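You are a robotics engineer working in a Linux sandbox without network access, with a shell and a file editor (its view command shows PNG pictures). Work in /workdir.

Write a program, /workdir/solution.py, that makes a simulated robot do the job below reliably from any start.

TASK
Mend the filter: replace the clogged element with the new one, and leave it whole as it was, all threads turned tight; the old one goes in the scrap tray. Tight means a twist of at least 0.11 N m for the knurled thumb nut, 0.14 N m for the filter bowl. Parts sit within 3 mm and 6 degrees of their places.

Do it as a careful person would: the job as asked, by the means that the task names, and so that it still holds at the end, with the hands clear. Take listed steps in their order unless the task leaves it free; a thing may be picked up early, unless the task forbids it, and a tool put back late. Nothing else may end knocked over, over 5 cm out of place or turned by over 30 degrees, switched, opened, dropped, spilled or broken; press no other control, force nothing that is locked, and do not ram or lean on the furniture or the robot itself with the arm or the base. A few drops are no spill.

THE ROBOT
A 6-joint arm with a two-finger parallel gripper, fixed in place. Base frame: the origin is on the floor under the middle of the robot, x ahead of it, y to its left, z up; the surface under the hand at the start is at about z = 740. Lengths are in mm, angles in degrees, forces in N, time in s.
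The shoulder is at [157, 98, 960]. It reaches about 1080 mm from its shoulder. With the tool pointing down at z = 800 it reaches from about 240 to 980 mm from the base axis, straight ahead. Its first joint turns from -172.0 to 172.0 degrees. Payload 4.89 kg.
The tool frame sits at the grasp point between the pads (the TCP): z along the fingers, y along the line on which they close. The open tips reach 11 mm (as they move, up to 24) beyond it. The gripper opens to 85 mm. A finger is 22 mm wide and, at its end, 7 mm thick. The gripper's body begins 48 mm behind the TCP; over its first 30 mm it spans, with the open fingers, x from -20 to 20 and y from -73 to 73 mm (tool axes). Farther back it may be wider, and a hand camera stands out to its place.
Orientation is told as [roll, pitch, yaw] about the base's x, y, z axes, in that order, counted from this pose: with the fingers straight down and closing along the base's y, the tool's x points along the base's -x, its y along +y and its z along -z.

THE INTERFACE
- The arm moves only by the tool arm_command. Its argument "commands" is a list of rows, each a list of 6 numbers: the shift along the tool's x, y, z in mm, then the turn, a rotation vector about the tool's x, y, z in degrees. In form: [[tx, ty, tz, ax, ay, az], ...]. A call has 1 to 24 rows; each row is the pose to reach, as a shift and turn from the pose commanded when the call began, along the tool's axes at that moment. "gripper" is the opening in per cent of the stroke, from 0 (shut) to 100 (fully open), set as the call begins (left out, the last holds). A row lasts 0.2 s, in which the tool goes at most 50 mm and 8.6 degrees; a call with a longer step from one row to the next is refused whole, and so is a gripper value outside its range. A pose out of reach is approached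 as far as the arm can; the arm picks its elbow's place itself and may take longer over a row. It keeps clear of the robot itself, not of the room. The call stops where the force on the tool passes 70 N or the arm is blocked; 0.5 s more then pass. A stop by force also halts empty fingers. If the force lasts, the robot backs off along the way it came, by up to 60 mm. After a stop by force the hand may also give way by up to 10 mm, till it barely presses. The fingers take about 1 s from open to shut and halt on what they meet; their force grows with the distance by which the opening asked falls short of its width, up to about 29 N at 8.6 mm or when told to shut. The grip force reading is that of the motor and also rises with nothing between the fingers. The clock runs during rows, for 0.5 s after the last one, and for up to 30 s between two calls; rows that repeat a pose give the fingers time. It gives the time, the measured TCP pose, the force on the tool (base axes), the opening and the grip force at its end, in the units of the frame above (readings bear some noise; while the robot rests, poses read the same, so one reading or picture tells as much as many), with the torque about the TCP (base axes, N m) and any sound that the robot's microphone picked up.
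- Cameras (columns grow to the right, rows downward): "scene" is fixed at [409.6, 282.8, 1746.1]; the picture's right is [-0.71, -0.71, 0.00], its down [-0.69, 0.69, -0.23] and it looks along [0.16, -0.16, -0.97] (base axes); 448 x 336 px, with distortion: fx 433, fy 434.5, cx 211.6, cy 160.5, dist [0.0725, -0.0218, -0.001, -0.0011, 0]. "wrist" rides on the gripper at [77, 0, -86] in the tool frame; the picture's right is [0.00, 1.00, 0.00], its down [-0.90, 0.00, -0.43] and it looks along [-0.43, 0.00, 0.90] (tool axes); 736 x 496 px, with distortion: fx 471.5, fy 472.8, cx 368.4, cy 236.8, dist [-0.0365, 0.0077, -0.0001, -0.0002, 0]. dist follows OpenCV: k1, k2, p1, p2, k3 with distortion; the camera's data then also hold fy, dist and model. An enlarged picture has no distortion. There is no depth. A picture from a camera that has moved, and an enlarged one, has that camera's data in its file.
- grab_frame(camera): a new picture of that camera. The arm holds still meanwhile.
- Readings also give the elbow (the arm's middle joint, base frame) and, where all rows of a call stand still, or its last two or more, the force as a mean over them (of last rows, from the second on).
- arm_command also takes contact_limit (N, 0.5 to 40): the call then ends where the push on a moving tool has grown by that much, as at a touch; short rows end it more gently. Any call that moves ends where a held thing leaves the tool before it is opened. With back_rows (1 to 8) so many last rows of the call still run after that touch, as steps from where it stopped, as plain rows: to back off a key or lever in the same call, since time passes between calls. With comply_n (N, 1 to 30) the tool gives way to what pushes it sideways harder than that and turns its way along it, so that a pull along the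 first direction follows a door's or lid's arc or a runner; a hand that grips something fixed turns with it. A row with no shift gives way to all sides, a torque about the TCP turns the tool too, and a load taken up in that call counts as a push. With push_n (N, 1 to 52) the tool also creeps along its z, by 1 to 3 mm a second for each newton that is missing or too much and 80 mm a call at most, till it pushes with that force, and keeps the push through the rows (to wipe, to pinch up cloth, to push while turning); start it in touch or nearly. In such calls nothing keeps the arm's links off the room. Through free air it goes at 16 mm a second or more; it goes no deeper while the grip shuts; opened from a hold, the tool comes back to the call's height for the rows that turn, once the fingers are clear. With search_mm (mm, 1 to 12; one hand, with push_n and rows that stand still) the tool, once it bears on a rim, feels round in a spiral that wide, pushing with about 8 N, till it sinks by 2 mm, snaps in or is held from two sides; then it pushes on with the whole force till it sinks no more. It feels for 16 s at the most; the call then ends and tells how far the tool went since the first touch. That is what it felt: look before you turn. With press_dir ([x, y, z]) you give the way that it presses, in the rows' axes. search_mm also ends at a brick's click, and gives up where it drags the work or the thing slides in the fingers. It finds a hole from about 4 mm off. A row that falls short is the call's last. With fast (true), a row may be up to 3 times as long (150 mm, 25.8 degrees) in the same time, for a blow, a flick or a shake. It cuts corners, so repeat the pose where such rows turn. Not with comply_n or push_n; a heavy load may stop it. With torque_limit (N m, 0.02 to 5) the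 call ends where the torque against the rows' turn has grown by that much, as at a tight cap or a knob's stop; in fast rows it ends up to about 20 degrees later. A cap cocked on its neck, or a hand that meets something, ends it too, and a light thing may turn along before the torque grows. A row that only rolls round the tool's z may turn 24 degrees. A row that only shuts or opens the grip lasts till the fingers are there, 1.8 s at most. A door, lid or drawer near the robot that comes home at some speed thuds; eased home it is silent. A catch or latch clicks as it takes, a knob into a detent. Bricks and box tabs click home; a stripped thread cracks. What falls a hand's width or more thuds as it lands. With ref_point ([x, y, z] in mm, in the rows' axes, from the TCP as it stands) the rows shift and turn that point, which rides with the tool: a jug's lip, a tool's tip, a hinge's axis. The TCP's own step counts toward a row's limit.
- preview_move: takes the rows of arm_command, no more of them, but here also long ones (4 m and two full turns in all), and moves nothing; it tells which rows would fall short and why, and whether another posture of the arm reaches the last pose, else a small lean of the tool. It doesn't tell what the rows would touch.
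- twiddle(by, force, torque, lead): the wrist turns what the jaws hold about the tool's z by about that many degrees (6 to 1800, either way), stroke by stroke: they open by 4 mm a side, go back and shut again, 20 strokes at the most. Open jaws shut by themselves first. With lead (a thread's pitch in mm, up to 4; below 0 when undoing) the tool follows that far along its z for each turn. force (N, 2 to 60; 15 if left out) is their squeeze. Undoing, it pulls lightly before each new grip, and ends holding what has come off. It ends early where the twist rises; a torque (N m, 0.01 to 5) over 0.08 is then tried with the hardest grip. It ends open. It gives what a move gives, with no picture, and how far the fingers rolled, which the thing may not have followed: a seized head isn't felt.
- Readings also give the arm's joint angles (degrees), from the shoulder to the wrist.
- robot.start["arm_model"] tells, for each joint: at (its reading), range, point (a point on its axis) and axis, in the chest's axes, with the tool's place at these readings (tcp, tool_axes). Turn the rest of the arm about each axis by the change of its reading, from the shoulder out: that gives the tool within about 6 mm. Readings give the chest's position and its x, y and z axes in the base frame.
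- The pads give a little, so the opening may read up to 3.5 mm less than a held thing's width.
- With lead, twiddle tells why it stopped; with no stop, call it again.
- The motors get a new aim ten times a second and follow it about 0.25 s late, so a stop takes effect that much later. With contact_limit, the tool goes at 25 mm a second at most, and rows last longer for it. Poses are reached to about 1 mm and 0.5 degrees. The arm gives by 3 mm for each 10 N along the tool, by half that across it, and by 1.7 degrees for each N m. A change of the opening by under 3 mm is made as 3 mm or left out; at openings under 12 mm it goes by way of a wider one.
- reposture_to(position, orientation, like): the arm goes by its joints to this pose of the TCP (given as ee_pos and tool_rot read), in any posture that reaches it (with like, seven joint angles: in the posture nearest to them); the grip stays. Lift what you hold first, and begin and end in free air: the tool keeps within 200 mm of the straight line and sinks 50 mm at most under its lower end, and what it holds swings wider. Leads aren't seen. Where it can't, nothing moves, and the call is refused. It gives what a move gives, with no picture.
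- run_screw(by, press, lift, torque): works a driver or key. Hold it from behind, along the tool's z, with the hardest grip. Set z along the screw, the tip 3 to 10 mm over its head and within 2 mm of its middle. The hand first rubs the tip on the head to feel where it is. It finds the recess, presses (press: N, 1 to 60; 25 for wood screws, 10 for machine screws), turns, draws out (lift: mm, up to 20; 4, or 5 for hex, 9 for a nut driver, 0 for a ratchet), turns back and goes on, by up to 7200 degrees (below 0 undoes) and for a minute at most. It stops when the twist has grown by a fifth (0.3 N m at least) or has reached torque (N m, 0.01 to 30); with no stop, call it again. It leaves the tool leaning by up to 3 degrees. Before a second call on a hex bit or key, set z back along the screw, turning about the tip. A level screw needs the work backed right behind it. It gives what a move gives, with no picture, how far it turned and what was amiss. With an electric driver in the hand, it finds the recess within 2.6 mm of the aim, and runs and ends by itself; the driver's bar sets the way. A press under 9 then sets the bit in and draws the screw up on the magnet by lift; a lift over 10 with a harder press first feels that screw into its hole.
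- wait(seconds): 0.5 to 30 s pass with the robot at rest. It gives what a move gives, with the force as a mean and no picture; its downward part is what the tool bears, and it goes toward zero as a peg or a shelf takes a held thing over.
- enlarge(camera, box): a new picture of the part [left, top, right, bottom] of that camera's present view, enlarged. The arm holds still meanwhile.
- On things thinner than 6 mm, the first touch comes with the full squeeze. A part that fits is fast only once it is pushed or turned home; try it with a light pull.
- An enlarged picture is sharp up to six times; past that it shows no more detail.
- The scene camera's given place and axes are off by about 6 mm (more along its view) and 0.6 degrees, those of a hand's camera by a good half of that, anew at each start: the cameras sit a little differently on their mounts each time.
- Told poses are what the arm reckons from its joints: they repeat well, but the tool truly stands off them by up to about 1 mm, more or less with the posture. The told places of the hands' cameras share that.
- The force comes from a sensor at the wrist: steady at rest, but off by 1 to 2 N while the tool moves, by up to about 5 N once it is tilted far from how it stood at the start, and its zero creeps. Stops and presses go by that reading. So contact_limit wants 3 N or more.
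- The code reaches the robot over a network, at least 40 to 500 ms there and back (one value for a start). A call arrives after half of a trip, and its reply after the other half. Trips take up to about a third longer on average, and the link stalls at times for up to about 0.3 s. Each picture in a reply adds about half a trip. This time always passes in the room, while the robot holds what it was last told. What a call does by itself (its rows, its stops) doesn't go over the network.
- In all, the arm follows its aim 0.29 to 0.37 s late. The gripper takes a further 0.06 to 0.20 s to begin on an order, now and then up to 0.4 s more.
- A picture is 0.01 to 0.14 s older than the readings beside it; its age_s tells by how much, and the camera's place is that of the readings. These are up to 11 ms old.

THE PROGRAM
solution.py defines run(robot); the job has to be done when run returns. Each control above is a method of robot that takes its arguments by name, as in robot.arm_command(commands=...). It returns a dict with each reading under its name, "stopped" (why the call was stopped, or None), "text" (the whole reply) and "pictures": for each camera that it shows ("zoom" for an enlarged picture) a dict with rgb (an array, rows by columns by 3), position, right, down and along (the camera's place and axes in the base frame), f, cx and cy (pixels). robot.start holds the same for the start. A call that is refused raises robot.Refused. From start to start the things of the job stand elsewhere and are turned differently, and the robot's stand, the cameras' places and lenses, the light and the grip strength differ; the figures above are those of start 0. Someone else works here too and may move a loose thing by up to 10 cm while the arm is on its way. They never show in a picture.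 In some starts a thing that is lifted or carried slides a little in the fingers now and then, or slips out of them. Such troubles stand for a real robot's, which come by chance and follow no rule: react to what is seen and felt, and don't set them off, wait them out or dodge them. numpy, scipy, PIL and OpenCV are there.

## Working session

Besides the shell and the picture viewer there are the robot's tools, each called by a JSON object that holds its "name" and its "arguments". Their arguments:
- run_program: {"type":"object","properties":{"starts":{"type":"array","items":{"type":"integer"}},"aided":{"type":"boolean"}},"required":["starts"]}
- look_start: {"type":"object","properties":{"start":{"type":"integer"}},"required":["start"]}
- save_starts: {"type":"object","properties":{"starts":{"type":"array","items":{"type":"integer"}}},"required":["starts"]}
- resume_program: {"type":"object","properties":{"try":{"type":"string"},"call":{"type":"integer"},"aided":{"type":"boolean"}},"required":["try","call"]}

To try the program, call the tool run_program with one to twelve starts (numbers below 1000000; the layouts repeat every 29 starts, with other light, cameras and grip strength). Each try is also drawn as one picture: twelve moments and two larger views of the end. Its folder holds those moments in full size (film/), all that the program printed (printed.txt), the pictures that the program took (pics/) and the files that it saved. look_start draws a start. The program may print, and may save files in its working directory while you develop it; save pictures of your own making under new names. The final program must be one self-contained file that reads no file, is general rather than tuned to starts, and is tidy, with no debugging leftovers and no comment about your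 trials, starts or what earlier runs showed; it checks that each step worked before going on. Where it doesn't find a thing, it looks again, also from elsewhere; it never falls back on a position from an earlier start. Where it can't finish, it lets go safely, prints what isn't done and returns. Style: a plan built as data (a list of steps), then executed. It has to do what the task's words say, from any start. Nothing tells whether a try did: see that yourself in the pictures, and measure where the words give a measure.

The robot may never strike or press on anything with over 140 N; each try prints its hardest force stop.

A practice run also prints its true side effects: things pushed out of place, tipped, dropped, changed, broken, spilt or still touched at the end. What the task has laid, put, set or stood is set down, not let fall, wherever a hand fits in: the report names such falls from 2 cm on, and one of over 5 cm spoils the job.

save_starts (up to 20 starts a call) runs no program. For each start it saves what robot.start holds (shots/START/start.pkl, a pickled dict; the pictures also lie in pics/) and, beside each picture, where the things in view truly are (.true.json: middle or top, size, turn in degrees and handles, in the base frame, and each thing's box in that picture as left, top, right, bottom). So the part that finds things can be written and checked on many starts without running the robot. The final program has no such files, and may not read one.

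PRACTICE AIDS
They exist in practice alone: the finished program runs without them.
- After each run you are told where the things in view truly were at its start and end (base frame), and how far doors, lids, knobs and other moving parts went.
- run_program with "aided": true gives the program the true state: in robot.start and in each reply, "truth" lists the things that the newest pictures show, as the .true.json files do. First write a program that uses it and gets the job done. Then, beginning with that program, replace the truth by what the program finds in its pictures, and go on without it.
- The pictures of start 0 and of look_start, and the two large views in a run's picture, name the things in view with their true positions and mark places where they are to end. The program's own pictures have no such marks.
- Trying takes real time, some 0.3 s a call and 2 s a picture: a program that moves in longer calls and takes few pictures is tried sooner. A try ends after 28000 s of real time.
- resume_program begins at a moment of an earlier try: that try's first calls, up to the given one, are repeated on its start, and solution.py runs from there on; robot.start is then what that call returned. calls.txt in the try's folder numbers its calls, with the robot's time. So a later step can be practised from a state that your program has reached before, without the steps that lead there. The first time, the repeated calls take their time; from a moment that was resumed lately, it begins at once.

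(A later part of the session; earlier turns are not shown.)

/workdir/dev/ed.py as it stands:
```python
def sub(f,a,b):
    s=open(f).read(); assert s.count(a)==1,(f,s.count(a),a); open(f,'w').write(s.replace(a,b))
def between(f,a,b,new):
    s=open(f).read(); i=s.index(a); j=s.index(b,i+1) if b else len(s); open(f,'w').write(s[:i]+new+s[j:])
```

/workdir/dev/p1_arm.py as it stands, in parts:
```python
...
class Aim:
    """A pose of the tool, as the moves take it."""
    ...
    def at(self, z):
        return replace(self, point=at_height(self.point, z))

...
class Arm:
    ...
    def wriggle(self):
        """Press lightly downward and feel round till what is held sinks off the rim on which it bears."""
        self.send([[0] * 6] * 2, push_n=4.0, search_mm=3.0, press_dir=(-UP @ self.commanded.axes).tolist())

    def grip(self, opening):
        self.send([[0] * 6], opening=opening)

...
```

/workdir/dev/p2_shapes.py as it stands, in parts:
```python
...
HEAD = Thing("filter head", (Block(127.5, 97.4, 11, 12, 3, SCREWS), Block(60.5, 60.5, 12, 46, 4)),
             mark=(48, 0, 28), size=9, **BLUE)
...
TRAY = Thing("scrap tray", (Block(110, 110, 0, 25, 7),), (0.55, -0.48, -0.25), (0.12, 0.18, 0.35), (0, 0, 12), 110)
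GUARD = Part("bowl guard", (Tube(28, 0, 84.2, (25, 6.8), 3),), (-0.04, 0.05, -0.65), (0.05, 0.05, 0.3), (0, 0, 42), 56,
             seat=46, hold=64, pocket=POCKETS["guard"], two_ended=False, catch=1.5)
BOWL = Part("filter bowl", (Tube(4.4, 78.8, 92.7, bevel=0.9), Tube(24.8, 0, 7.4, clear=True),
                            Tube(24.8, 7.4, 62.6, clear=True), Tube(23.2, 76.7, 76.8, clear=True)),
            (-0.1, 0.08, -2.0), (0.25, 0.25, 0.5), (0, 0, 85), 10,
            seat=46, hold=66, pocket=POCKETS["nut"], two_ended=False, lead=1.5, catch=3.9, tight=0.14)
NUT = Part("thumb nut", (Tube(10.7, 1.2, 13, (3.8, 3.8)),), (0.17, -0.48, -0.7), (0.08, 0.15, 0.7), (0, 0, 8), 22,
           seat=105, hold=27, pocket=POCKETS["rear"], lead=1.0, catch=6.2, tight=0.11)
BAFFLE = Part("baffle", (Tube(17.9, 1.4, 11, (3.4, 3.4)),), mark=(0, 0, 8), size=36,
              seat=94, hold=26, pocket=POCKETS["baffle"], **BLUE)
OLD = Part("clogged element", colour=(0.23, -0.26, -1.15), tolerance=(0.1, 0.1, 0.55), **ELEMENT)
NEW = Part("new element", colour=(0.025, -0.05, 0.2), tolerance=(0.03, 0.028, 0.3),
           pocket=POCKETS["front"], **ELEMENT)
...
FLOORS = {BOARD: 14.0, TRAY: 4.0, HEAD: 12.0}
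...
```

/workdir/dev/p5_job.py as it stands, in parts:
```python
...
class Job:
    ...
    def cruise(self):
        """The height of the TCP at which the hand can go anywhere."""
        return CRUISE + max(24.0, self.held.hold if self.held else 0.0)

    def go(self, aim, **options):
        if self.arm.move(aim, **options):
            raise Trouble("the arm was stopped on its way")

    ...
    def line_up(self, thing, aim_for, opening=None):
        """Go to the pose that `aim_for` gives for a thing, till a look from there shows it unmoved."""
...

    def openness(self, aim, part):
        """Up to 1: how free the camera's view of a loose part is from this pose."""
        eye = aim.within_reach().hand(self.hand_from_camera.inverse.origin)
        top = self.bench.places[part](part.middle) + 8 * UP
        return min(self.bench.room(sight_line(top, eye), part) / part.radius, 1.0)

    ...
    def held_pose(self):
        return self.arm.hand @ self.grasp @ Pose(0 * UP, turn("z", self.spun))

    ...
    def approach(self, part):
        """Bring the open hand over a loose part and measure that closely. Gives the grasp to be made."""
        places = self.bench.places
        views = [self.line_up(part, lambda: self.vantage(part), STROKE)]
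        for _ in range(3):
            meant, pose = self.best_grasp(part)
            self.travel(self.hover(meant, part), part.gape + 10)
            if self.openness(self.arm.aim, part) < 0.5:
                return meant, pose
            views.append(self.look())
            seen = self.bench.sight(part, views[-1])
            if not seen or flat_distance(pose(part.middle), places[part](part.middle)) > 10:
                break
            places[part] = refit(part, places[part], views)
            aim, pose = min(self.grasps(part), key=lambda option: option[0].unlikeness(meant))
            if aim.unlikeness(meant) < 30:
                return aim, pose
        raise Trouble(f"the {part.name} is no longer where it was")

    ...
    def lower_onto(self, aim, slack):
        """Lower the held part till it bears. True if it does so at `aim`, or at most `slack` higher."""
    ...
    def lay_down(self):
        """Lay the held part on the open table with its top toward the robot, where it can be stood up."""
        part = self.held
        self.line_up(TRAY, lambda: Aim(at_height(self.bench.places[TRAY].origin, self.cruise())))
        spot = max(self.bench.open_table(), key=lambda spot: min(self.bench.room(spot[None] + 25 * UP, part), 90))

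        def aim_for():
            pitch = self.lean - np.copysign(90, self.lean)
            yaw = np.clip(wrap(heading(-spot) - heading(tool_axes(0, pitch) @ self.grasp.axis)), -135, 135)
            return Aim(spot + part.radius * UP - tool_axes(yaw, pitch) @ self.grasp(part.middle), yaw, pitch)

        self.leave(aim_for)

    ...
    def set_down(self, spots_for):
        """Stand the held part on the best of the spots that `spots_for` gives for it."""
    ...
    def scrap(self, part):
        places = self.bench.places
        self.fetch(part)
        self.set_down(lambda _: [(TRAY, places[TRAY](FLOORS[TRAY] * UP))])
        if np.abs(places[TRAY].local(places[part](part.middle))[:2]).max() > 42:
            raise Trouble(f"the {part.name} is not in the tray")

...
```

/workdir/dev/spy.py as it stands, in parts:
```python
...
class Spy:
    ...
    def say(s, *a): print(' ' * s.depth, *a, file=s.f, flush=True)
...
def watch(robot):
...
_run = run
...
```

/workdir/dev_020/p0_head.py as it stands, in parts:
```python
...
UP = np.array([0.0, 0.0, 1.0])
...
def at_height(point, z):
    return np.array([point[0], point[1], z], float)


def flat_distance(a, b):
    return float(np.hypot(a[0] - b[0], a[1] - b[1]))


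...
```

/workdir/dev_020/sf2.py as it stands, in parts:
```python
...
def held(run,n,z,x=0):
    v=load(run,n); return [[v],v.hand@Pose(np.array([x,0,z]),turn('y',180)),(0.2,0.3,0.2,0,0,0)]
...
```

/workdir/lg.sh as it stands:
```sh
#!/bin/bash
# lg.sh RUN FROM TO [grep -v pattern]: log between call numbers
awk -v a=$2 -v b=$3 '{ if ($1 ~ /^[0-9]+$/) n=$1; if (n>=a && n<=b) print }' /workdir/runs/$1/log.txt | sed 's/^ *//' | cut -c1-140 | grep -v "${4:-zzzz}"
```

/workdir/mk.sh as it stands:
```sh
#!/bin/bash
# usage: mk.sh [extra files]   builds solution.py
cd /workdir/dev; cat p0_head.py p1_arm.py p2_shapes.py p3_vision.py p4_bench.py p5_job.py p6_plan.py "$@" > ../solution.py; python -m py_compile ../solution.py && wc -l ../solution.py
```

```bash
cd /workdir; grep -n "=====\|^ *!" runs/023_start11/log.txt | cut -c1-150 | tail -12; n=$(grep "===== screw the bowl" runs/023_start11/log.txt | sed 's/.*at call \([0-9]*\).*/\1/'); ./lg.sh 023_start11 $n $((n+75))
```

```text
29: ===== pull off the guard at call 14 cpu 4 mount [ 0.82 -0.76  3.36  0.14  0.06  0.06]
65: ===== unscrew the bowl at call 32 cpu 4 mount [ 0.82 -0.76  3.36  0.14  0.06  0.06]
124: ===== unscrew the thumb nut at call 65 cpu 5 mount [ 0.82 -0.76  3.36  0.14  0.06  0.06]
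210: ===== lift off the baffle at call 118 cpu 6 mount [ 0.82 -0.76  3.36  0.14  0.06  0.06]
252: ===== put the clogged element in the scrap tray at call 137 cpu 7 mount [ 0.82 -0.76  3.36  0.14  0.06  0.06]
287: ===== fit the new element at call 156 cpu 8 mount [ 0.82 -0.76  3.36  0.14  0.06  0.06]
329: ===== fit the baffle at call 175 cpu 8 mount [ 0.82 -0.76  3.36  0.14  0.06  0.06]
378: ===== screw the thumb nut tight at call 197 cpu 8 mount [ 0.82 -0.76  3.36  0.14  0.06  0.06]
457: ===== screw the bowl tight at call 246 cpu 9 mount [ 0.82 -0.76  3.36  0.14  0.06  0.06]
522:  ! screw_on Trouble('the filter bowl binds on its thread')
607: ===== push the guard home at call 324 cpu 11 mount [ 0.82 -0.76  3.36  0.14  0.06  0.06]
656: ===== take the hand away at call 348 cpu 12 mount [ 0.82 -0.76  3.36  0.14  0.06  0.06]
246 PIC put_on-nut_line_up
< sight filter head True [801.6 145.4 740.0 tilt 0 yaw -105] 0.82
< shows_fitted True
===== screw the bowl tight at call 246 cpu 9 mount [ 0.82 -0.76  3.36  0.14  0.06  0.06]
> pick_up filter bowl
247 t499 701.4 428.4 917.3 r 0.1 0.0 -0.1 F 0.2 -0.1 -0.2 T 0.01 w 84.8
248 PIC put_on-bowl_line_up
< sight filter bowl True [702.2 428.5 753.4 tilt 1 yaw -161] 0.69
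< sight bowl guard True [779.2 498.2 752.2 tilt 2 yaw -105] 0.65
< best_grasp <702.2 428.5 819.4 y0 p0.0> 10.00
249 t501 702.2 428.7 885.6 r 0.2 0.0 0.3 F -0.4 -0.7 0.6 T 0.03 w 74.1
250 PIC put_on-bowl_approach
< sight filter bowl True [702.4 428.1 753.4 tilt 1 yaw -161] 0.71
251 t502 702.0 427.7 877.5 r -0.3 -0.1 -0.2 F -0.4 -0.7 0.4 T 0.01 w 64.0
252 t507 702.3 428.3 820.2 r 0.1 0.0 -0.2 F 0.2 0.1 0.4 T 0.0 w 64.0
253 t509 702.2 428.4 820.3 r 0.2 0.0 0.2 F -0.4 0.1 2.0 T 0.0 w 48.9
254 t511 701.9 428.0 839.4 r -0.4 0.4 0.2 F -0.2 -0.4 -0.8 T 0.0 w 48.9
TRUE filter bowl 700 428 820 yaw -27 tilt 1
HOLD filter bowl [ 1.8  0.1 19.4] tilt 1
> offer filter bowl .
255 t512 702.3 428.2 959.1 r 0.2 0.0 0.2 F 0.5 0.2 -0.6 T 0.0 w 48.9
TRUE filter bowl 701 428 939 yaw -27 tilt 0
256 t517 801.5 145.2 959.4 r 0.0 -0.1 161.0 F 0.2 0.6 -0.1 T 0.01 w 48.9
TRUE filter bowl 802 145 940 yaw 134 tilt 0
257 t518 801.4 145.4 943.0 r 0.1 0.0 160.9 F -0.6 -0.4 -0.3 T 0.03 w 48.9
TRUE filter bowl 802 145 923 yaw 134 tilt 0
258 PIC put_on-bowl_line_up
< measure_grasp filter bowl 0.01 -0.17 66.51 lean 0.04 match 0.73
< sight filter head True [801.3 145.4 740.0 tilt 0 yaw -105] 0.85
< sight clogged element False [744.4 -52.1 743.9 tilt 1 yaw -105] 0.22
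259 t520 801.1 145.4 929.8 r 0.1 -0.1 160.9 F -0.6 -0.4 -0.2 T 0.05 w 48.9
TRUE filter bowl 802 145 910 yaw 134 tilt 0
260 t525 801.6 145.4 870.3 r 0.1 0.0 160.9 F 0.2 -0.4 0.0 T 0.03 w 48.9
TRUE filter bowl 802 145 851 yaw 134 tilt 0
261 t526 801.4 145.2 863.8 r 0.1 -0.1 160.9 F 0.5 -0.2 -0.1 T 0.0 w 48.9
TRUE filter bowl 802 145 844 yaw 134 tilt 0
262 t528 801.1 145.5 859.4 r 0.0 -0.2 160.9 F -0.3 -0.6 0.5 T 0.02 w 48.9 stopped in row 7: touch
TRUE filter bowl 802 145 840 yaw 134 tilt 0
263 PIC put_on-bowl_lower_onto
< measure_grasp filter bowl -0.01 -0.17 66.51 lean 0.04 match 0.64
264 t546 799.1 148.1 856.5 r 0.2 0.2 160.5 F -0.5 -0.2 3.2 T -0.01 w 48.9 the tool went since the first touch: [-1.4, 2.3, 0.1]
TRUE filter head 800 148 796 yaw -107 tilt 0
TRUE new element 800 147 815 yaw -136 tilt 0
TRUE baffle disc 799 147 840 yaw -67 tilt 0
TRUE knurled thumb nut 800 148 851 yaw -27 tilt 0
TRUE filter bowl 800 148 837 yaw 133 tilt 0
265 t548 799.1 147.9 856.5 r 0.1 0.2 160.5 F -3.8 -4.1 0.2 T 0.0 w 48.9 stopped in row 4: touch
TRUE baffle disc 799 147 839 yaw -67 tilt 0
< offer None
> screw_on filter bowl
266 t549 799.1 148.0 856.5 r 0.2 0.2 160.5 F -4.1 -8.6 2.0 T 0.03 w 48.9
267 t555 800.8 147.7 855.7 r -0.1 -0.1 -22.6 F 0.1 -9.1 2.2 T 0.05 w 48.9
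TRUE new element 800 148 815 yaw -136 tilt 0
TRUE baffle disc 799 148 840 yaw -67 tilt 0
TRUE knurled thumb nut 800 148 852 yaw -27 tilt 0
TRUE filter bowl 800 148 836 yaw -50 tilt 0
268 t559 798.3 149.1 854.8 r 0.2 -0.1 -158.5 F -5.7 -5.7 0.6 T 0.02 w 48.9
TRUE filter head 799 149 796 yaw -108 tilt 0
TRUE new element 800 149 815 yaw -138 tilt 0
TRUE baffle disc 798 149 839 yaw -68 tilt 0
TRUE knurled thumb nut 799 149 851 yaw -28 tilt 0
TRUE filter bowl 799 149 835 yaw 174 tilt 0
269 t560 798.3 149.1 854.8 r 0.2 0.0 -158.5 F -4.5 -5.8 -3.1 T 0.03 w 48.9
270 t561 798.3 149.0 854.8 r 0.2 0.0 -158.5 F -5.9 -3.3 1.2 T 0.03 w 48.9
271 t566 800.4 150.4 854.5 r -0.7 0.1 161.4 F -0.1 0.2 0.1 T 0.0 w 58.8
272 t566 802.4 145.8 855.2 r 0.0 -0.1 161.2 F 0.0 0.0 0.2 T 0.0 w 58.8
273 t569 798.7 145.3 855.4 r -0.2 -0.1 84.0 F -1.1 -0.4 0.8 T -0.03 w 48.9 stopped in row 7: the torque grew by the amount asked
TRUE filter bowl 799 149 834 yaw 97 tilt 0
! screw_on Trouble('the filter bowl binds on its thread')
> recover the filter bowl binds on its thread filter bowl
274 t570 799.6 145.3 855.5 r -0.2 -0.1 84.0 F -0.3 -0.0 -0.3 T -0.02 w 58.8
275 t572 799.3 145.1 916.5 r 0.2 0.0 84.0 F 0.0 -0.3 -0.1 T -0.01 w 58.8
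> shows_fitted filter bowl 14
276 t573 799.4 145.1 925.1 r 0.2 0.0 84.0 F -0.1 -0.3 -0.5 T -0.03 w 58.8
277 t577 801.8 145.2 925.1 r -0.2 -0.1 0.1 F -0.3 -0.3 0.0 T -0.01 w 85.3
278 PIC put_on-bowl_line_up
< sight filter head True [799.8 149.0 740.0 tilt 0 yaw -108] 0.79
< shows_fitted True
> take_off filter bowl
279 t578 800.0 149.5 924.8 r 0.4 -0.1 0.1 F 0.0 -0.5 0.0 T 0.0 w 63.2
280 PIC put_on-bowl_line_up
< sight filter head True [799.7 149.0 740.0 tilt 0 yaw -108] 0.79
281 t579 799.8 148.6 909.4 r -0.1 0.0 0.1 F -0.2 0.4 0.2 T 0.02 w 63.2
282 t583 799.5 148.9 851.5 r -0.1 0.1 0.1 F 0.0 -0.3 0.6 T -0.01 w 63.2
> unscrew filter bowl 852.00
283 t586 799.5 148.9 851.4 r -0.2 0.0 -159.2 F 0.3 -0.3 -0.2 T 0.01 w 58.5
284 t586 799.8 149.1 852.6 r -0.2 0.0 -158.9 F 0.2 -0.4 -0.2 T 0.01 w 58.5
285 t591 799.6 149.1 854.5 r -0.3 0.1 161.3 F -0.5 0.0 2.3 T -0.01 w 48.9
TRUE filter bowl 799 149 836 yaw 57 tilt 0
286 t592 799.6 149.2 854.5 r -0.3 0.1 161.2 F -0.2 -0.6 -2.2 T 0.03 w 48.9
287 t593 799.6 149.2 854.5 r -0.2 0.1 161.2 F -3.9 -2.7 2.8 T -0.01 w 48.9
288 t597 800.1 148.9 853.7 r 0.3 -0.3 -159.1 F -0.6 -0.5 0.0 T 0.03 w 58.8
289 t598 799.8 149.0 853.8 r 0.3 -0.4 -159.0 F -0.3 0.2 0.0 T 0.02 w 58.8
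290 t602 799.5 149.0 854.7 r 0.3 0.0 161.5 F -0.5 0.4 0.0 T -0.01 w 48.9
TRUE filter bowl 799 149 837 yaw 18 tilt 0
291 t604 799.4 148.8 857.1 r -0.1 -0.3 161.4 F -0.3 0.1 -0.3 T -0.01 w 48.9
TRUE filter bowl 799 149 839 yaw 17 tilt 0
292 t606 799.4 148.9 865.0 r -0.1 -0.3 161.4 F -0.6 0.0 -0.2 T 0.01 w 48.9
TRUE filter bowl 799 149 847 yaw 17 tilt 0
293 t610 799.2 148.7 885.0 r 0.1 0.4 161.4 F 0.1 0.2 -0.6 T -0.01 w 48.9
TRUE filter bowl 799 149 867 yaw 17 tilt 1
HOLD filter bowl [-0.4 -0.3 18. ] tilt 1
294 t612 799.6 148.6 959.0 r 0.1 0.3 161.4 F 0.0 0.6 -0.8 T -0.01 w 48.9
TRUE filter bowl 799 149 941 yaw 17 tilt 1
> offer filter bowl .
295 t613 799.9 148.9 941.7 r -0.1 -0.3 161.4 F -0.8 -0.4 -0.5 T 0.0 w 48.9
TRUE filter bowl 799 149 924 yaw 17 tilt 0
TRUE filter bowl 799 149 923 yaw 17 tilt 0
296 PIC put_on-bowl_line_up
< measure_grasp filter bowl 0.07 -0.24 63.45 lean -0.16 match 0.66
< sight filter head True [799.6 149.1 740.0 tilt 0 yaw -108] 0.85
297 t614 799.8 149.1 927.5 r -0.1 -0.3 160.9 F -0.4 0.2 0.4 T 0.02 w 48.9
TRUE filter bowl 799 149 909 yaw 17 tilt 0
298 t620 800.1 149.0 867.9 r -0.1 -0.3 160.9 F -0.2 0.0 0.1 T 0.02 w 48.9
TRUE filter bowl 800 149 850 yaw 17 tilt 0
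299 t621 799.2 148.7 860.4 r -0.1 -0.3 160.9 F -0.2 -0.4 0.1 T 0.0 w 48.9
TRUE filter bowl 798 149 842 yaw 17 tilt 0
300 t623 799.5 148.7 854.8 r 0.2 -0.2 161.4 F 0.1 -0.9 0.9 T 0.0 w 48.9 stopped in row 8: touch
TRUE new element 799 149 815 yaw -138 tilt 0
TRUE filter bowl 799 149 837 yaw 17 tilt 0
< offer None
> screw_on filter bowl
301 t624 799.5 148.7 854.8 r 0.2 -0.2 161.3 F 0.3 -1.1 0.9 T -0.02 w 48.9
302 t632 798.4 149.1 853.5 r 0.3 -0.1 -18.2 F -2.8 -1.1 0.4 T 0.03 w 48.9
TRUE filter bowl 799 149 836 yaw -162 tilt 0
303 t636 799.5 149.1 852.9 r 0.3 0.0 -158.8 F 0.3 -1.0 0.3 T 0.0 w 48.9
TRUE filter bowl 799 149 835 yaw 57 tilt 0
304 t638 799.5 149.1 853.0 r 0.2 0.0 -158.7 F 0.6 0.5 -4.6 T 0.02 w 48.9
305 t639 799.5 149.1 853.0 r 0.2 0.0 -158.8 F -0.7 1.0 -2.2 T 0.02 w 48.9
306 t643 799.7 148.8 853.0 r 0.0 -0.2 161.2 F 0.0 -0.4 -0.4 T 0.0 w 58.5
307 t644 799.6 148.8 855.1 r 0.0 -0.2 161.1 F 0.0 0.1 -0.6 T 0.0 w 58.8
308 t651 799.6 149.0 853.7 r 0.1 0.0 -158.8 F 0.2 -0.5 0.4 T -0.01 w 48.9
TRUE filter bowl 799 149 833 yaw 98 tilt 0
309 t655 799.9 149.0 853.5 r -0.1 -0.1 161.1 F -1.0 0.0 -0.2 T 0.0 w 58.8
310 t656 799.9 148.9 853.6 r -0.2 -0.1 160.9 F -0.8 0.2 -0.1 T 0.01 w 58.8
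311 t660 799.0 148.2 853.6 r -0.2 0.0 101.9 F -0.6 -0.2 0.3 T -0.09 w 48.9 stopped in row 9: the torque grew by the amount asked
> tighten filter bowl
312 t661 799.0 148.2 853.6 r -0.2 0.0 101.9 F -0.4 -0.1 -0.1 T -0.1 w 48.9
313 t662 799.0 148.2 853.6 r -0.2 0.0 99.7 F 0.0 0.3 0.0 T 0.11 w 48.9
314 t662 798.9 148.2 853.6 r -0.2 0.0 97.3 F -0.1 0.1 0.2 T 0.13 w 48.9
315 t663 798.9 148.2 853.5 r -0.2 0.0 95.0 F -0.6 0.2 0.5 T 0.17 w 48.9
316 t664 798.9 148.2 853.5 r -0.2 0.0 92.5 F -0.6 -0.3 -0.2 T 0.17 w 48.9
317 t665 798.8 148.2 853.5 r -0.2 0.0 90.1 F -0.4 -0.2 -0.7 T 0.2 w 48.9
318 t666 798.8 148.2 853.5 r -0.2 0.0 87.4 F 0.1 -0.6 -0.1 T 0.21 w 48.9
319 t667 798.7 148.2 853.5 r -0.3 0.0 84.9 F -0.4 0.1 0.2 T 0.25 w 48.9
320 t668 798.7 148.2 853.5 r -0.3 0.0 84.4 F -0.3 0.0 0.2 T 0.0 w 63.7
321 t670 799.0 148.2 917.1 r 0.2 0.1 84.4 F -0.3 -0.2 0.0 T -0.01 w 63.7
> shows_fitted filter bowl 2.50
```

```bash
cd /workdir; grep -n "=====\|^ *!\|TRUE filter head" runs/023_start23/log.txt | cut -c1-110; ./lg.sh 023_start23 50 85
```

```text
1:       TRUE filter head 694 282 796 yaw -108 tilt 0
8: ===== look over the bench at call 0 cpu 0 mount [0. 0. 0. 0. 0. 0.]
16: ===== measure the filter at call 5 cpu 3 mount [0. 0. 0. 0. 0. 0.]
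29: ===== stand the new element ready at call 14 cpu 4 mount [ 0.36  1.15 -1.58  0.03 -0.04 -0.02]
68: ===== pull off the guard at call 34 cpu 5 mount [ 0.36  1.15 -1.58  0.03 -0.04 -0.02]
104: ===== unscrew the bowl at call 53 cpu 6 mount [ 0.36  1.15 -1.58  0.03 -0.04 -0.02]
143:  ! set_down Slipped('it slipped out of the fingers')
190: ===== unscrew the thumb nut at call 99 cpu 9 mount [ 0.36  1.15 -1.58  0.03 -0.04 -0.02]
274: ===== lift off the baffle at call 152 cpu 10 mount [ 0.36  1.15 -1.58  0.03 -0.04 -0.02]
321: ===== put the clogged element in the scrap tray at call 171 cpu 11 mount [ 0.36  1.15 -1.58  0.03 -0.04 -
359: ===== fit the new element at call 190 cpu 11 mount [ 0.36  1.15 -1.58  0.03 -0.04 -0.02]
404: ===== fit the baffle at call 209 cpu 12 mount [ 0.36  1.15 -1.58  0.03 -0.04 -0.02]
450: ===== screw the thumb nut tight at call 228 cpu 12 mount [ 0.36  1.15 -1.58  0.03 -0.04 -0.02]
534: ===== screw the bowl tight at call 278 cpu 14 mount [ 0.36  1.15 -1.58  0.03 -0.04 -0.02]
575:        TRUE filter head 693 282 796 yaw -109 tilt 0
589:        TRUE filter head 693 284 796 yaw -110 tilt 0
605:        TRUE filter head 696 282 796 yaw -114 tilt 0
616:        TRUE filter head 696 281 796 yaw -115 tilt 0
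637: ===== push the guard home at call 320 cpu 15 mount [ 0.36  1.15 -1.58  0.03 -0.04 -0.02]
686: ===== take the hand away at call 344 cpu 16 mount [ 0.36  1.15 -1.58  0.03 -0.04 -0.02]
50 t94 720.5 572.6 819.3 r 0.0 -0.2 0.0 F -0.5 1.0 0.9 T 0.0 w 70.4
51 t97 720.2 572.8 917.0 r 0.0 -0.2 0.0 F -0.2 0.6 1.1 T 0.02 w 70.4
52 t98 720.2 572.8 917.2 r 0.0 -0.2 0.0 F -0.3 0.4 1.1 T 0.02 w 70.4
53 PIC park-guard_line_up
< sight bowl guard True [720.1 572.8 751.8 tilt 0 yaw -108] 0.74
===== unscrew the bowl at call 53 cpu 6 mount [ 0.36  1.15 -1.58  0.03 -0.04 -0.02]
> take_off filter bowl
54 t100 721.0 573.1 923.8 r -0.2 0.4 0.0 F -0.5 1.2 -0.2 T 0.0 w 70.4
55 t103 694.8 282.1 925.7 r 0.2 0.3 0.0 F 0.0 1.4 0.7 T -0.02 w 63.1
56 PIC park-bowl_line_up
< sight filter head True [694.0 282.0 740.0 tilt 0 yaw -108] 0.80
< sight new element True [606.0 455.6 768.0 tilt 90 yaw -9] 0.61
57 t105 694.4 281.9 909.0 r -0.1 -0.1 0.0 F 0.0 0.6 0.2 T 0.0 w 63.1
58 t109 693.9 282.2 851.7 r -0.1 -0.1 0.0 F -0.1 0.2 1.5 T 0.03 w 63.1
> unscrew filter bowl 852.00
59 t112 693.9 282.1 851.6 r 0.0 -0.2 -147.2 F -1.5 1.1 0.4 T -0.01 w 58.3
60 t113 694.0 282.1 851.7 r 0.0 -0.2 -147.0 F -1.4 1.2 0.6 T 0.0 w 58.3
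61 t117 693.8 282.3 853.8 r -0.1 0.0 172.9 F -0.7 0.9 1.4 T 0.01 w 48.8
TRUE filter bowl 694 282 834 yaw -148 tilt 0
62 t119 693.7 282.2 853.9 r -0.1 0.1 172.9 F 1.9 3.8 -3.4 T 0.01 w 48.8
63 t121 693.8 282.3 853.9 r 0.0 0.0 172.9 F -0.7 1.2 0.9 T 0.03 w 48.8
64 t125 694.3 282.1 853.6 r -0.1 -0.2 -147.1 F -1.2 1.1 0.1 T 0.01 w 58.7
65 t126 694.5 282.0 853.6 r 0.0 -0.1 -146.9 F -1.6 0.9 -0.1 T 0.0 w 58.7
66 t130 693.3 282.3 856.1 r 0.2 -0.1 172.6 F -5.8 1.6 6.3 T -0.04 w 48.8
TRUE filter bowl 694 282 836 yaw 171 tilt 0
67 t132 693.3 282.3 856.2 r 0.2 -0.1 172.7 F -3.1 1.8 -0.8 T -0.04 w 48.8
68 t134 693.3 282.2 856.1 r 0.1 -0.1 173.1 F -3.8 2.4 3.3 T -0.03 w 48.8
69 t138 694.2 281.7 854.7 r 0.1 0.2 -147.7 F 0.4 1.3 1.1 T 0.0 w 58.7
70 t140 694.2 281.7 854.8 r 0.1 0.2 -147.5 F 0.3 1.0 1.2 T 0.02 w 58.7
71 t144 694.3 281.8 855.9 r -0.4 0.1 172.7 F -0.2 0.3 1.0 T -0.02 w 48.8
TRUE filter bowl 694 282 837 yaw 132 tilt 0
72 t146 694.3 281.8 858.0 r 0.1 -0.1 172.6 F -0.0 0.5 -0.3 T -0.03 w 48.8
TRUE filter bowl 694 282 839 yaw 131 tilt 0
73 t148 693.8 281.9 866.4 r 0.1 -0.1 172.6 F -0.6 0.7 -0.6 T -0.01 w 48.8
TRUE filter bowl 694 282 847 yaw 131 tilt 0
74 t152 694.1 282.0 886.4 r 0.0 0.0 172.6 F -0.1 0.7 -0.2 T -0.01 w 48.8
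TRUE filter bowl 694 282 867 yaw 131 tilt 0
HOLD filter bowl [-0.1  0.  19.4] tilt 0
75 t154 694.1 282.0 958.8 r 0.0 0.0 172.6 F -0.7 0.7 -0.7 T -0.02 w 48.8
TRUE filter bowl 693 282 940 yaw 131 tilt 0
> set_down .
76 t160 702.7 431.5 958.8 r -0.4 -0.3 13.9 F 0.0 0.5 0.7 T -0.01 w 14.7 heard: thud stopped in row 22: the held thing left the tool
TRUE filter bowl 704 418 801 yaw -10 tilt 0
SLID filter bowl [  2.8 -12.3 157.9] tilt 0
! set_down Slipped('it slipped out of the fingers')
> recover it slipped out of the fingers filter bowl
77 t163 702.7 431.5 959.0 r -0.3 -0.3 14.0 F 0.1 0.2 1.0 T 0.01 w 0.0
> find filter bowl [703.4 431.2 754.0 tilt 0 yaw 0]
78 t164 703.2 431.8 949.5 r -0.2 0.1 -0.3 F -0.8 0.6 0.8 T 0.02 w 75.2
79 PIC park-bowl_find
< sight filter bowl True [704.2 417.5 753.8 tilt 0 yaw 0] 0.66
> pick_up filter bowl
80 t167 704.1 417.2 916.9 r 0.3 -0.1 0.2 F -0.1 0.1 0.8 T 0.01 w 84.7
81 PIC park-bowl_line_up
< sight filter bowl True [704.3 417.6 753.7 tilt 0 yaw 0] 0.66
< sight bowl guard False [720.1 572.8 751.8 tilt 0 yaw -108] 0.44
< best_grasp <704.3 417.6 819.7 y0 p0.0> 10.00
82 t169 704.2 417.3 886.4 r -0.2 0.1 0.3 F -0.8 1.1 0.5 T -0.02 w 73.9
83 PIC park-bowl_approach
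< sight filter bowl True [704.3 417.5 753.5 tilt 0 yaw 0] 0.65
84 t172 704.5 417.7 878.9 r -0.1 0.1 -0.3 F -0.5 1.2 0.7 T -0.01 w 64.0
85 t177 704.9 417.6 818.6 r -0.1 0.1 -0.2 F 0.0 1.1 1.2 T 0.01 w 64.0
```

```bash
cd /workdir; ./lg.sh 023_start23 286 320 "TRUE new\|TRUE baffle\|TRUE knur"
```

```text
286 t619 708.6 438.5 839.0 r -0.3 0.1 -0.1 F -0.5 0.9 -0.4 T -0.01 w 48.8
TRUE filter bowl 708 438 820 yaw -10 tilt 1
HOLD filter bowl [ 0.6 -0.4 19. ] tilt 1
> offer filter bowl .
287 t620 708.3 438.5 958.8 r 0.1 0.1 -0.1 F -0.5 1.2 0.2 T 0.0 w 48.8
TRUE filter bowl 708 438 936 yaw -9 tilt 0
SLID filter bowl [ 0.3 -0.5 22.8] tilt 0
288 t626 694.6 281.6 959.8 r -0.1 -0.1 174.2 F -0.3 1.0 0.1 T -0.01 w 48.8
TRUE filter bowl 695 282 937 yaw 165 tilt 0
289 t627 694.4 281.8 942.3 r 0.1 0.3 174.1 F -0.7 0.7 0.5 T 0.01 w 48.8
TRUE filter bowl 695 282 919 yaw 165 tilt 0
TRUE filter bowl 695 282 920 yaw 165 tilt 0
290 PIC put_on-bowl_line_up
< measure_grasp filter bowl -0.35 0.12 69.95 lean 0.02 match 0.68
< sight filter head True [693.9 282.1 740.0 tilt 0 yaw -108] 0.82
< sight clogged element True [729.0 98.5 742.8 tilt 0 yaw -108] 0.96
291 t629 694.4 281.9 934.1 r 0.0 0.0 172.9 F -0.5 1.0 0.8 T 0.01 w 48.8
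TRUE filter bowl 695 282 911 yaw 164 tilt 0
292 t635 694.4 282.5 874.6 r 0.0 0.1 173.0 F -0.1 1.1 1.3 T 0.02 w 48.8
TRUE filter bowl 695 282 852 yaw 164 tilt 0
293 t637 693.7 281.7 867.0 r 0.0 0.0 173.0 F -0.3 0.6 0.9 T 0.01 w 48.8
TRUE filter bowl 694 282 844 yaw 164 tilt 0
294 t639 693.5 282.0 862.7 r 0.0 0.0 173.0 F -0.7 1.1 0.3 T 0.0 w 48.8 stopped in row 7: touch
TRUE filter bowl 694 282 840 yaw 164 tilt 0
295 PIC put_on-bowl_lower_onto
< measure_grasp filter bowl -0.27 0.15 69.85 lean 0.02 match 0.60
296 t658 693.4 282.9 859.5 r 0.6 -1.3 172.7 F 0.5 0.8 3.9 T 0.0 w 48.8 the tool went since the first touch: [0.3, 0.7, 0.2]
TRUE filter head 693 282 796 yaw -109 tilt 0
TRUE filter bowl 694 283 837 yaw 164 tilt 1
297 t659 693.1 282.7 859.4 r 0.3 -1.0 172.2 F -3.8 -1.0 2.3 T 0.0 w 48.8 stopped in row 3: touch
TRUE filter bowl 693 283 837 yaw 163 tilt 0
< offer None
> screw_on filter bowl
298 t660 693.1 282.5 859.4 r 0.1 -1.0 172.3 F -7.6 -2.6 5.2 T 0.02 w 48.8
TRUE filter bowl 693 282 837 yaw 163 tilt 0
299 t667 693.7 282.4 858.3 r 0.1 0.0 -11.1 F -0.4 -2.0 1.6 T 0.04 w 48.8
TRUE filter bowl 693 282 836 yaw -20 tilt 0
300 t671 693.1 283.1 858.0 r -0.3 -0.2 -147.0 F -7.3 -3.5 4.3 T 0.03 w 48.8
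TRUE filter head 693 284 796 yaw -110 tilt 0
TRUE filter bowl 693 283 835 yaw -156 tilt 0
301 t673 693.2 283.1 858.0 r -0.3 -0.3 -147.0 F -6.6 -2.8 -0.9 T -0.03 w 48.8
302 t674 693.1 283.2 857.9 r -0.2 -0.3 -147.1 F -7.0 -0.2 2.7 T -0.03 w 48.8
303 t680 694.9 284.1 857.7 r -0.4 -0.3 173.0 F -0.6 0.7 0.7 T 0.02 w 58.7
TRUE filter bowl 693 284 835 yaw -156 tilt 0
304 t681 694.4 282.8 855.7 r 0.1 0.1 172.8 F -0.6 1.4 0.2 T 0.01 w 58.7
305 t688 697.0 282.8 854.6 r 0.1 0.3 -146.8 F 8.5 4.9 2.0 T 0.04 w 48.8
TRUE filter head 696 282 796 yaw -114 tilt 0
TRUE filter bowl 696 282 833 yaw -116 tilt 0
306 t693 694.2 282.3 853.4 r -0.1 0.0 173.1 F -1.1 1.1 0.3 T 0.01 w 58.7
307 t695 694.2 282.3 853.4 r -0.1 0.1 172.8 F -0.8 1.3 0.1 T 0.01 w 58.7
308 t700 696.2 282.5 853.4 r -0.1 0.1 91.3 F 1.5 1.7 1.0 T -0.08 w 48.8 stopped in row 12: the torque grew by the amount asked
TRUE filter head 696 281 796 yaw -115 tilt 0
TRUE filter bowl 696 281 833 yaw 163 tilt 0
> tighten filter bowl
309 t701 696.2 282.5 853.4 r -0.1 0.1 91.3 F 1.0 1.3 0.8 T -0.08 w 48.8
310 t702 696.3 282.5 853.4 r -0.1 0.1 89.2 F 0.1 1.2 0.9 T 0.13 w 48.8
311 t704 696.4 282.5 853.4 r -0.1 0.1 86.6 F -0.8 0.6 0.5 T 0.12 w 48.8
312 t705 696.4 282.5 853.4 r -0.1 0.1 84.3 F 0.1 0.8 0.7 T 0.16 w 48.8
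313 t706 696.5 282.5 853.4 r -0.1 0.1 81.8 F 0.5 0.8 0.5 T 0.19 w 48.8
314 t707 696.5 282.5 853.4 r -0.2 0.1 79.5 F 3.6 -0.3 0.9 T 0.21 w 48.8
315 t708 696.6 282.5 853.4 r -0.1 0.1 77.2 F 3.2 -0.5 0.8 T 0.23 w 48.8
316 t710 695.6 282.9 853.3 r -0.1 0.1 76.5 F 0.7 1.0 0.9 T 0.0 w 64.0
317 t712 695.5 282.7 917.3 r -0.1 0.1 76.5 F -0.9 1.2 -0.1 T -0.01 w 64.0
> shows_fitted filter bowl 2.50
318 t713 695.5 282.8 925.3 r -0.1 0.1 76.5 F 0.2 0.6 0.7 T 0.0 w 64.0
319 t716 694.4 282.1 924.9 r 0.1 -0.2 -0.1 F 0.3 1.2 0.1 T 0.01 w 84.7
320 PIC put_on-bowl_line_up
< sight filter head True [696.4 280.4 740.0 tilt 0 yaw 65] 0.78
< sight clogged element True [729.0 98.4 742.8 tilt 0 yaw -108] 0.95
< shows_fitted True
===== push the guard home at call 320 cpu 15 mount [ 0.36  1.15 -1.58  0.03 -0.04 -0.02]
> pick_up bowl guard
```

```bash
cd /workdir; for r in 10 25 22; do echo "#### $r"; grep -n "^ *!" runs/023_start$r/log.txt | cut -c1-110; done; n=$(grep "===== fit the new" runs/023_start22/log.txt | sed 's/.*at call \([0-9]*\).*/\1/'); ./lg.sh 023_start22 $n $((n+60)) "^[0-9]* t\|PIC"
```

```text
#### 10
394:  ! pick_up Trouble('the baffle is no longer where it was')
#### 25
40:  ! pick_up Trouble('the new element is no longer where it was')
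#### 22
348:  ! offer Slipped('it slipped out of the fingers')
< sight clogged element True [681.5 138.5 744.3 tilt 0 yaw -134] 0.90
< sight baffle True [696.8 -11.1 740.1 tilt 1 yaw -134] 0.94
===== fit the new element at call 179 cpu 10 mount [ 0.26  1.56  3.39 -0.22  0.14  0.1 ]
> pick_up new element
< sight new element True [683.9 528.4 752.5 tilt 1 yaw -0] 0.97
< sight bowl guard False [667.7 596.4 754.9 tilt 0 yaw -134] 0.47
< sight filter bowl False [760.9 545.5 753.7 tilt 1 yaw -174] 0.52
< sight thumb nut True [655.5 658.2 754.6 tilt 1 yaw 125] 0.90
< best_grasp <683.9 528.4 790.5 y-40 p0.0> 3.60
< sight new element True [683.9 529.1 752.5 tilt 1 yaw -0] 0.95
TRUE new element 684 529 771 yaw 110 tilt 0
TRUE new element 684 529 791 yaw 110 tilt 0
HOLD new element [ 0.1  0.  18.4] tilt 0
> offer new element .
TRUE new element 684 529 912 yaw 110 tilt 0
TRUE new element 686 421 754 yaw 178 tilt 90
SLID new element [ 17.4  44.1 176.9] tilt 90
! offer Slipped('it slipped out of the fingers')
> recover it slipped out of the fingers new element
> find new element [693.2 374.0 740.0 tilt 0 yaw 0]
< sight new element True [686.4 439.2 754.0 tilt 90 yaw -92] 0.80
> pick_up new element
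< sight new element True [685.9 439.0 754.0 tilt 90 yaw -92] 0.86
< best_grasp <685.1 420.1 771.7 y88 p0.0> 9.12
< sight new element True [686.8 440.2 754.0 tilt 90 yaw -92] 0.70
TRUE new element 687 421 754 yaw 178 tilt 90
TRUE new element 686 421 774 yaw 178 tilt 90
HOLD new element [-0.6 -0.  17.6] tilt 90
> lay_down
TRUE new element 686 421 913 yaw 178 tilt 90
TRUE new element 682 139 914 yaw 89 tilt 90
< measure_grasp new element 18.35 -0.10 17.30 lean -90.06 match 0.68
< sight scrap tray True [682.5 138.5 740.0 tilt 0 yaw 163] 0.91
< sight baffle True [697.1 -11.3 740.0 tilt 1 yaw -134] 0.94
< sight clogged element True [681.9 138.4 744.3 tilt 0 yaw -134] 0.89
TRUE new element 697 -212 914 yaw -136 tilt 90
TRUE new element 698 -212 775 yaw -136 tilt 90
TRUE new element 699 -212 775 yaw -136 tilt 90
< measure_grasp new element 18.36 -0.21 17.30 lean -90.06 match 0.75
TRUE new element 698 -211 769 yaw -136 tilt 90
TRUE new element 698 -212 760 yaw -136 tilt 90
TRUE new element 698 -212 754 yaw -136 tilt 90
< sight new element True [710.5 -225.7 754.9 tilt 90 yaw 135] 0.81
< sight baffle True [698.6 -11.6 740.0 tilt 1 yaw -134] 0.95
> pick_up new element
< sight new element True [710.6 -225.4 754.9 tilt 91 yaw 134] 0.83
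< sight baffle True [698.6 -11.4 740.0 tilt 1 yaw -134] 0.95
< best_grasp <688.7 -203.2 768.2 y-46 p-40.0> 9.54
< sight new element True [711.0 -224.6 754.6 tilt 90 yaw 135] 0.73
TRUE new element 698 -212 774 yaw -135 tilt 90
HOLD new element [-1.4 -0.3 19. ] tilt 90
> set_down .
TRUE new element 699 -212 917 yaw -135 tilt 90
TRUE new element 684 535 912 yaw -122 tilt 130
< measure_grasp new element -14.69 -0.22 30.67 lean 48.95 match 0.70
< sight service board True [709.5 600.6 740.0 tilt 0 yaw -78] 0.50
< sight bowl guard True [668.9 597.0 754.9 tilt 0 yaw -134] 0.65
< sight filter bowl False [760.9 545.5 753.7 tilt 1 yaw -174] 0.51
TRUE new element 684 528 918 yaw -112 tilt 179
TRUE new element 684 529 793 yaw -112 tilt 179
< measure_grasp new element -14.45 -0.26 30.49 lean 48.95 match 0.92
TRUE new element 684 529 787 yaw -112 tilt 179
TRUE new element 684 529 777 yaw -112 tilt 179
TRUE new element 684 529 771 yaw -112 tilt 179
TRUE new element 684 529 771 yaw -112 tilt 180
< sight new element True [683.0 528.8 753.2 tilt 1 yaw -90] 0.97
< sight bowl guard False [668.9 597.0 754.9 tilt 0 yaw -134] 0.53
< sight filter bowl True [761.1 545.1 753.6 tilt 1 yaw -174] 0.60
< sight thumb nut True [655.4 658.3 754.6 tilt 1 yaw 125] 0.87
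> pick_up new element
```

```bash
cd /workdir; n=$(grep "===== fit the baffle" runs/023_start10/log.txt | sed 's/.*at call \([0-9]*\).*/\1/'); ./lg.sh 023_start10 $n $((n+16)) "PIC"; echo; ./lg.sh 023_start25 14 28 PIC
```

```text
< sight filter head True [764.1 271.0 740.0 tilt 0 yaw 67] 0.81
< sight clogged element False [697.1 106.0 743.5 tilt 0 yaw 66] 0.37
< shows_fitted True
===== fit the baffle at call 200 cpu 10 mount [2.33 0.72 2.59 0.15 0.06 0.06]
> pick_up baffle
201 t410 762.4 -244.5 917.1 r 0.1 0.2 -0.4 F 0.0 1.2 0.7 T 0.02 w 85.3
< sight baffle True [764.0 -244.2 738.8 tilt 0 yaw 66] 0.96
< sight thumb nut True [764.2 -144.5 740.6 tilt 0 yaw -171] 0.94
< best_grasp <764.0 -244.2 764.8 y0 p0.0> 10.00
203 t412 763.7 -244.4 794.9 r -0.2 0.0 0.1 F 0.0 0.3 1.4 T 0.03 w 60.0
TRUE baffle disc 719 -197 746 yaw -129 tilt 0
TRUE baffle disc 705 -182 745 yaw -129 tilt 0
< sight baffle True [704.3 -181.6 740.1 tilt 0 yaw -0] 0.94
! pick_up Trouble('the baffle is no longer where it was')
> recover the baffle is no longer where it was baffle
205 t414 763.6 -244.3 795.0 r -0.2 0.0 0.1 F -0.0 0.5 1.4 T 0.03 w 69.9
206 t418 763.5 -244.1 916.9 r -0.2 0.0 0.1 F -0.2 0.7 0.5 T 0.0 w 69.9
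> find baffle [704.3 -181.6 740.1 tilt 0 yaw -0]
207 t419 763.6 -244.4 949.8 r 0.2 -0.3 0.1 F -0.2 0.6 0.3 T -0.01 w 69.9
208 t420 704.5 -181.9 949.9 r 0.2 0.3 0.2 F -0.3 0.3 0.9 T 0.02 w 85.3
< sight baffle True [703.8 -181.2 740.0 tilt 0 yaw -0] 0.94
> pick_up baffle
210 t422 703.7 -181.3 916.9 r -0.2 -0.1 -0.4 F -0.2 0.7 1.3 T 0.01 w 85.3
< sight baffle True [703.9 -181.5 740.0 tilt 0 yaw -0] 0.95
< sight filter bowl True [764.7 -43.7 739.4 tilt 0 yaw -171] 0.73
< sight thumb nut True [764.0 -144.5 740.6 tilt 0 yaw -171] 0.94
< best_grasp <703.9 -181.5 766.0 y0 p0.0> 10.00
212 t425 704.0 -181.3 796.1 r -0.1 0.1 0.2 F -0.1 0.7 1.2 T 0.01 w 60.0
< sight baffle True [704.3 -181.4 740.0 tilt 0 yaw -0] 0.90
214 t427 704.1 -181.3 788.4 r -0.1 0.1 0.1 F 0.0 0.6 1.0 T 0.01 w 49.9
215 t429 703.9 -181.1 766.1 r 0.3 -0.2 -0.4 F 0.1 0.4 1.0 T 0.01 w 49.9
216 t432 703.9 -181.1 766.2 r 0.3 -0.2 -0.4 F -0.0 0.6 1.0 T 0.03 w 35.7
TRUE baffle disc 705 -182 746 yaw -129 tilt 0

===== stand the new element ready at call 14 cpu 4 mount [-4.32  0.73 -1.37 -0.15  0.07  0.08]
> pick_up new element
15 t29 778.3 390.7 916.6 r -0.3 -0.1 0.0 F 0.0 -0.3 -0.1 T -0.03 w 85.2
< sight new element True [782.3 387.6 754.0 tilt 0 yaw -0] 0.99
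< best_grasp <782.3 387.6 792.0 y0 p0.0> 10.00
17 t31 781.9 387.5 831.4 r -0.2 -0.1 0.0 F 0.0 -0.2 0.1 T 0.0 w 52.4
TRUE new element 741 431 773 yaw 38 tilt 0
TRUE new element 731 441 773 yaw 36 tilt 0
< sight new element True [732.7 438.2 754.1 tilt 0 yaw -0] 0.99
! pick_up Trouble('the new element is no longer where it was')
> recover the new element is no longer where it was new element
19 t33 781.9 387.6 831.5 r -0.2 -0.1 0.0 F -0.1 -0.1 0.3 T 0.0 w 62.4
TRUE new element 732 441 773 yaw 36 tilt 0
20 t35 782.3 386.9 916.8 r 0.1 0.3 0.0 F -0.4 0.0 0.0 T -0.03 w 62.4
> find new element [732.7 438.2 754.1 tilt 0 yaw -0]
21 t36 782.3 386.8 949.3 r 0.2 0.1 0.0 F 0.1 -0.4 -0.2 T 0.0 w 62.4
22 t39 732.9 437.6 950.6 r 0.1 0.0 0.0 F 0.0 -0.4 -0.1 T 0.0 w 85.2
< sight new element True [731.4 440.5 754.0 tilt 0 yaw 0] 0.99
> pick_up new element
24 t40 731.3 440.3 916.9 r 0.1 0.0 0.0 F 0.0 -0.2 0.6 T -0.02 w 85.2
< sight new element True [731.4 440.7 754.0 tilt 0 yaw -0] 0.99
< best_grasp <731.4 440.7 792.0 y0 p0.0> 10.00
26 t43 731.6 441.6 831.6 r 0.1 -0.1 0.0 F 0.0 -0.1 0.4 T 0.0 w 52.4
< sight new element True [731.0 440.5 754.1 tilt 0 yaw -0] 0.95
28 t45 731.2 440.3 823.9 r 0.1 0.0 0.0 F 0.1 -0.3 0.7 T 0.0 w 42.4
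```

```bash
cd /workdir/dev; python - <<'E'
from ed import *
sub('p5_job.py','''        for _ in range(3):
            if self.lower_onto(aim, 2.8):
                return
            self.arm.wriggle()
            aim = self.arm.aim.at(aim.point[2])
''','''        for attempt in range(6):
            if self.lower_onto(aim, 2.8):
                return
            if attempt % 2:
                self.arm.wriggle()
                aim = self.arm.aim.at(aim.point[2])
                self.bench.places[HEAD].origin[:2] = self.held_pose().origin[:2]
''')
sub('p5_job.py','''        self.set_down(lambda _: [(TRAY, places[TRAY](FLOORS[TRAY] * UP))])
''','''        self.set_down(lambda _: [(TRAY, places[TRAY](FLOORS[TRAY] * UP))])
        self.look_at_tray()
''')
sub('p5_job.py','''        self.line_up(TRAY, lambda: Aim(at_height(self.bench.places[TRAY].origin, self.cruise())))
        spot =''','''        self.look_at_tray()
        spot =''')
sub('p5_job.py','''    def openness(self''','''    def look_at_tray(self):
        self.line_up(TRAY, lambda: Aim(at_height(self.bench.places[TRAY].origin, self.cruise())))

    def openness(self''')
E
cat > drop.py <<'E'

# ---- development only: lets parts go on the way, to exercise the recovery
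_travel0 = Job.travel
_D = {}
P_DROP = {GUARD: 0.3, BOWL: 0.45, NUT: 0.45, BAFFLE: 0.4, OLD: 0.25, NEW: 0.25}
def _travel(self, aim, opening=None):
    here = self.arm.aim
    key = (self.held, _D['s'].tag)
    if self.held and flat_distance(here.point, aim.point) > 90 and key not in _D:
        _D[key] = True
        if _D['rng'].random() < P_DROP[self.held]:
            z = max(self.cruise(), aim.point[2]); f = _D['rng'].uniform(0.0, 0.9)
            mid = lambda f: Aim(at_height(here.point + f * (aim.point - here.point), z), here.yaw + f * (aim.yaw - here.yaw), here.pitch + f * (aim.pitch - here.pitch))
            self.go(here.at(z)); self.go(mid(f))
            _D['s'].say('#### DROP', self.held.name, round(f, 2)); print('DROP', self.held.name, _D['s'].tag, _D['s'].n, round(f, 2))
            w = self.arm.held_width
            self.go(mid(min(f + 0.45, 1)), opening=w + 3.5, rest=2)
            self.arm.held_width = w
            self.arm.grip(0)
    _travel0(self, aim, opening)
Job.travel = _travel
def run(robot):
    _D['rng'] = np.random.default_rng(int(abs(np.sum(robot.start['pictures']['wrist']['rgb'].astype(int)))) + SEED)
    _D['s'] = watch(robot); _run(_D['s'])
SEED = 1
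E
cd ..; ./mk.sh spy.py drop.py
```

```text
1524 ../solution.py
```

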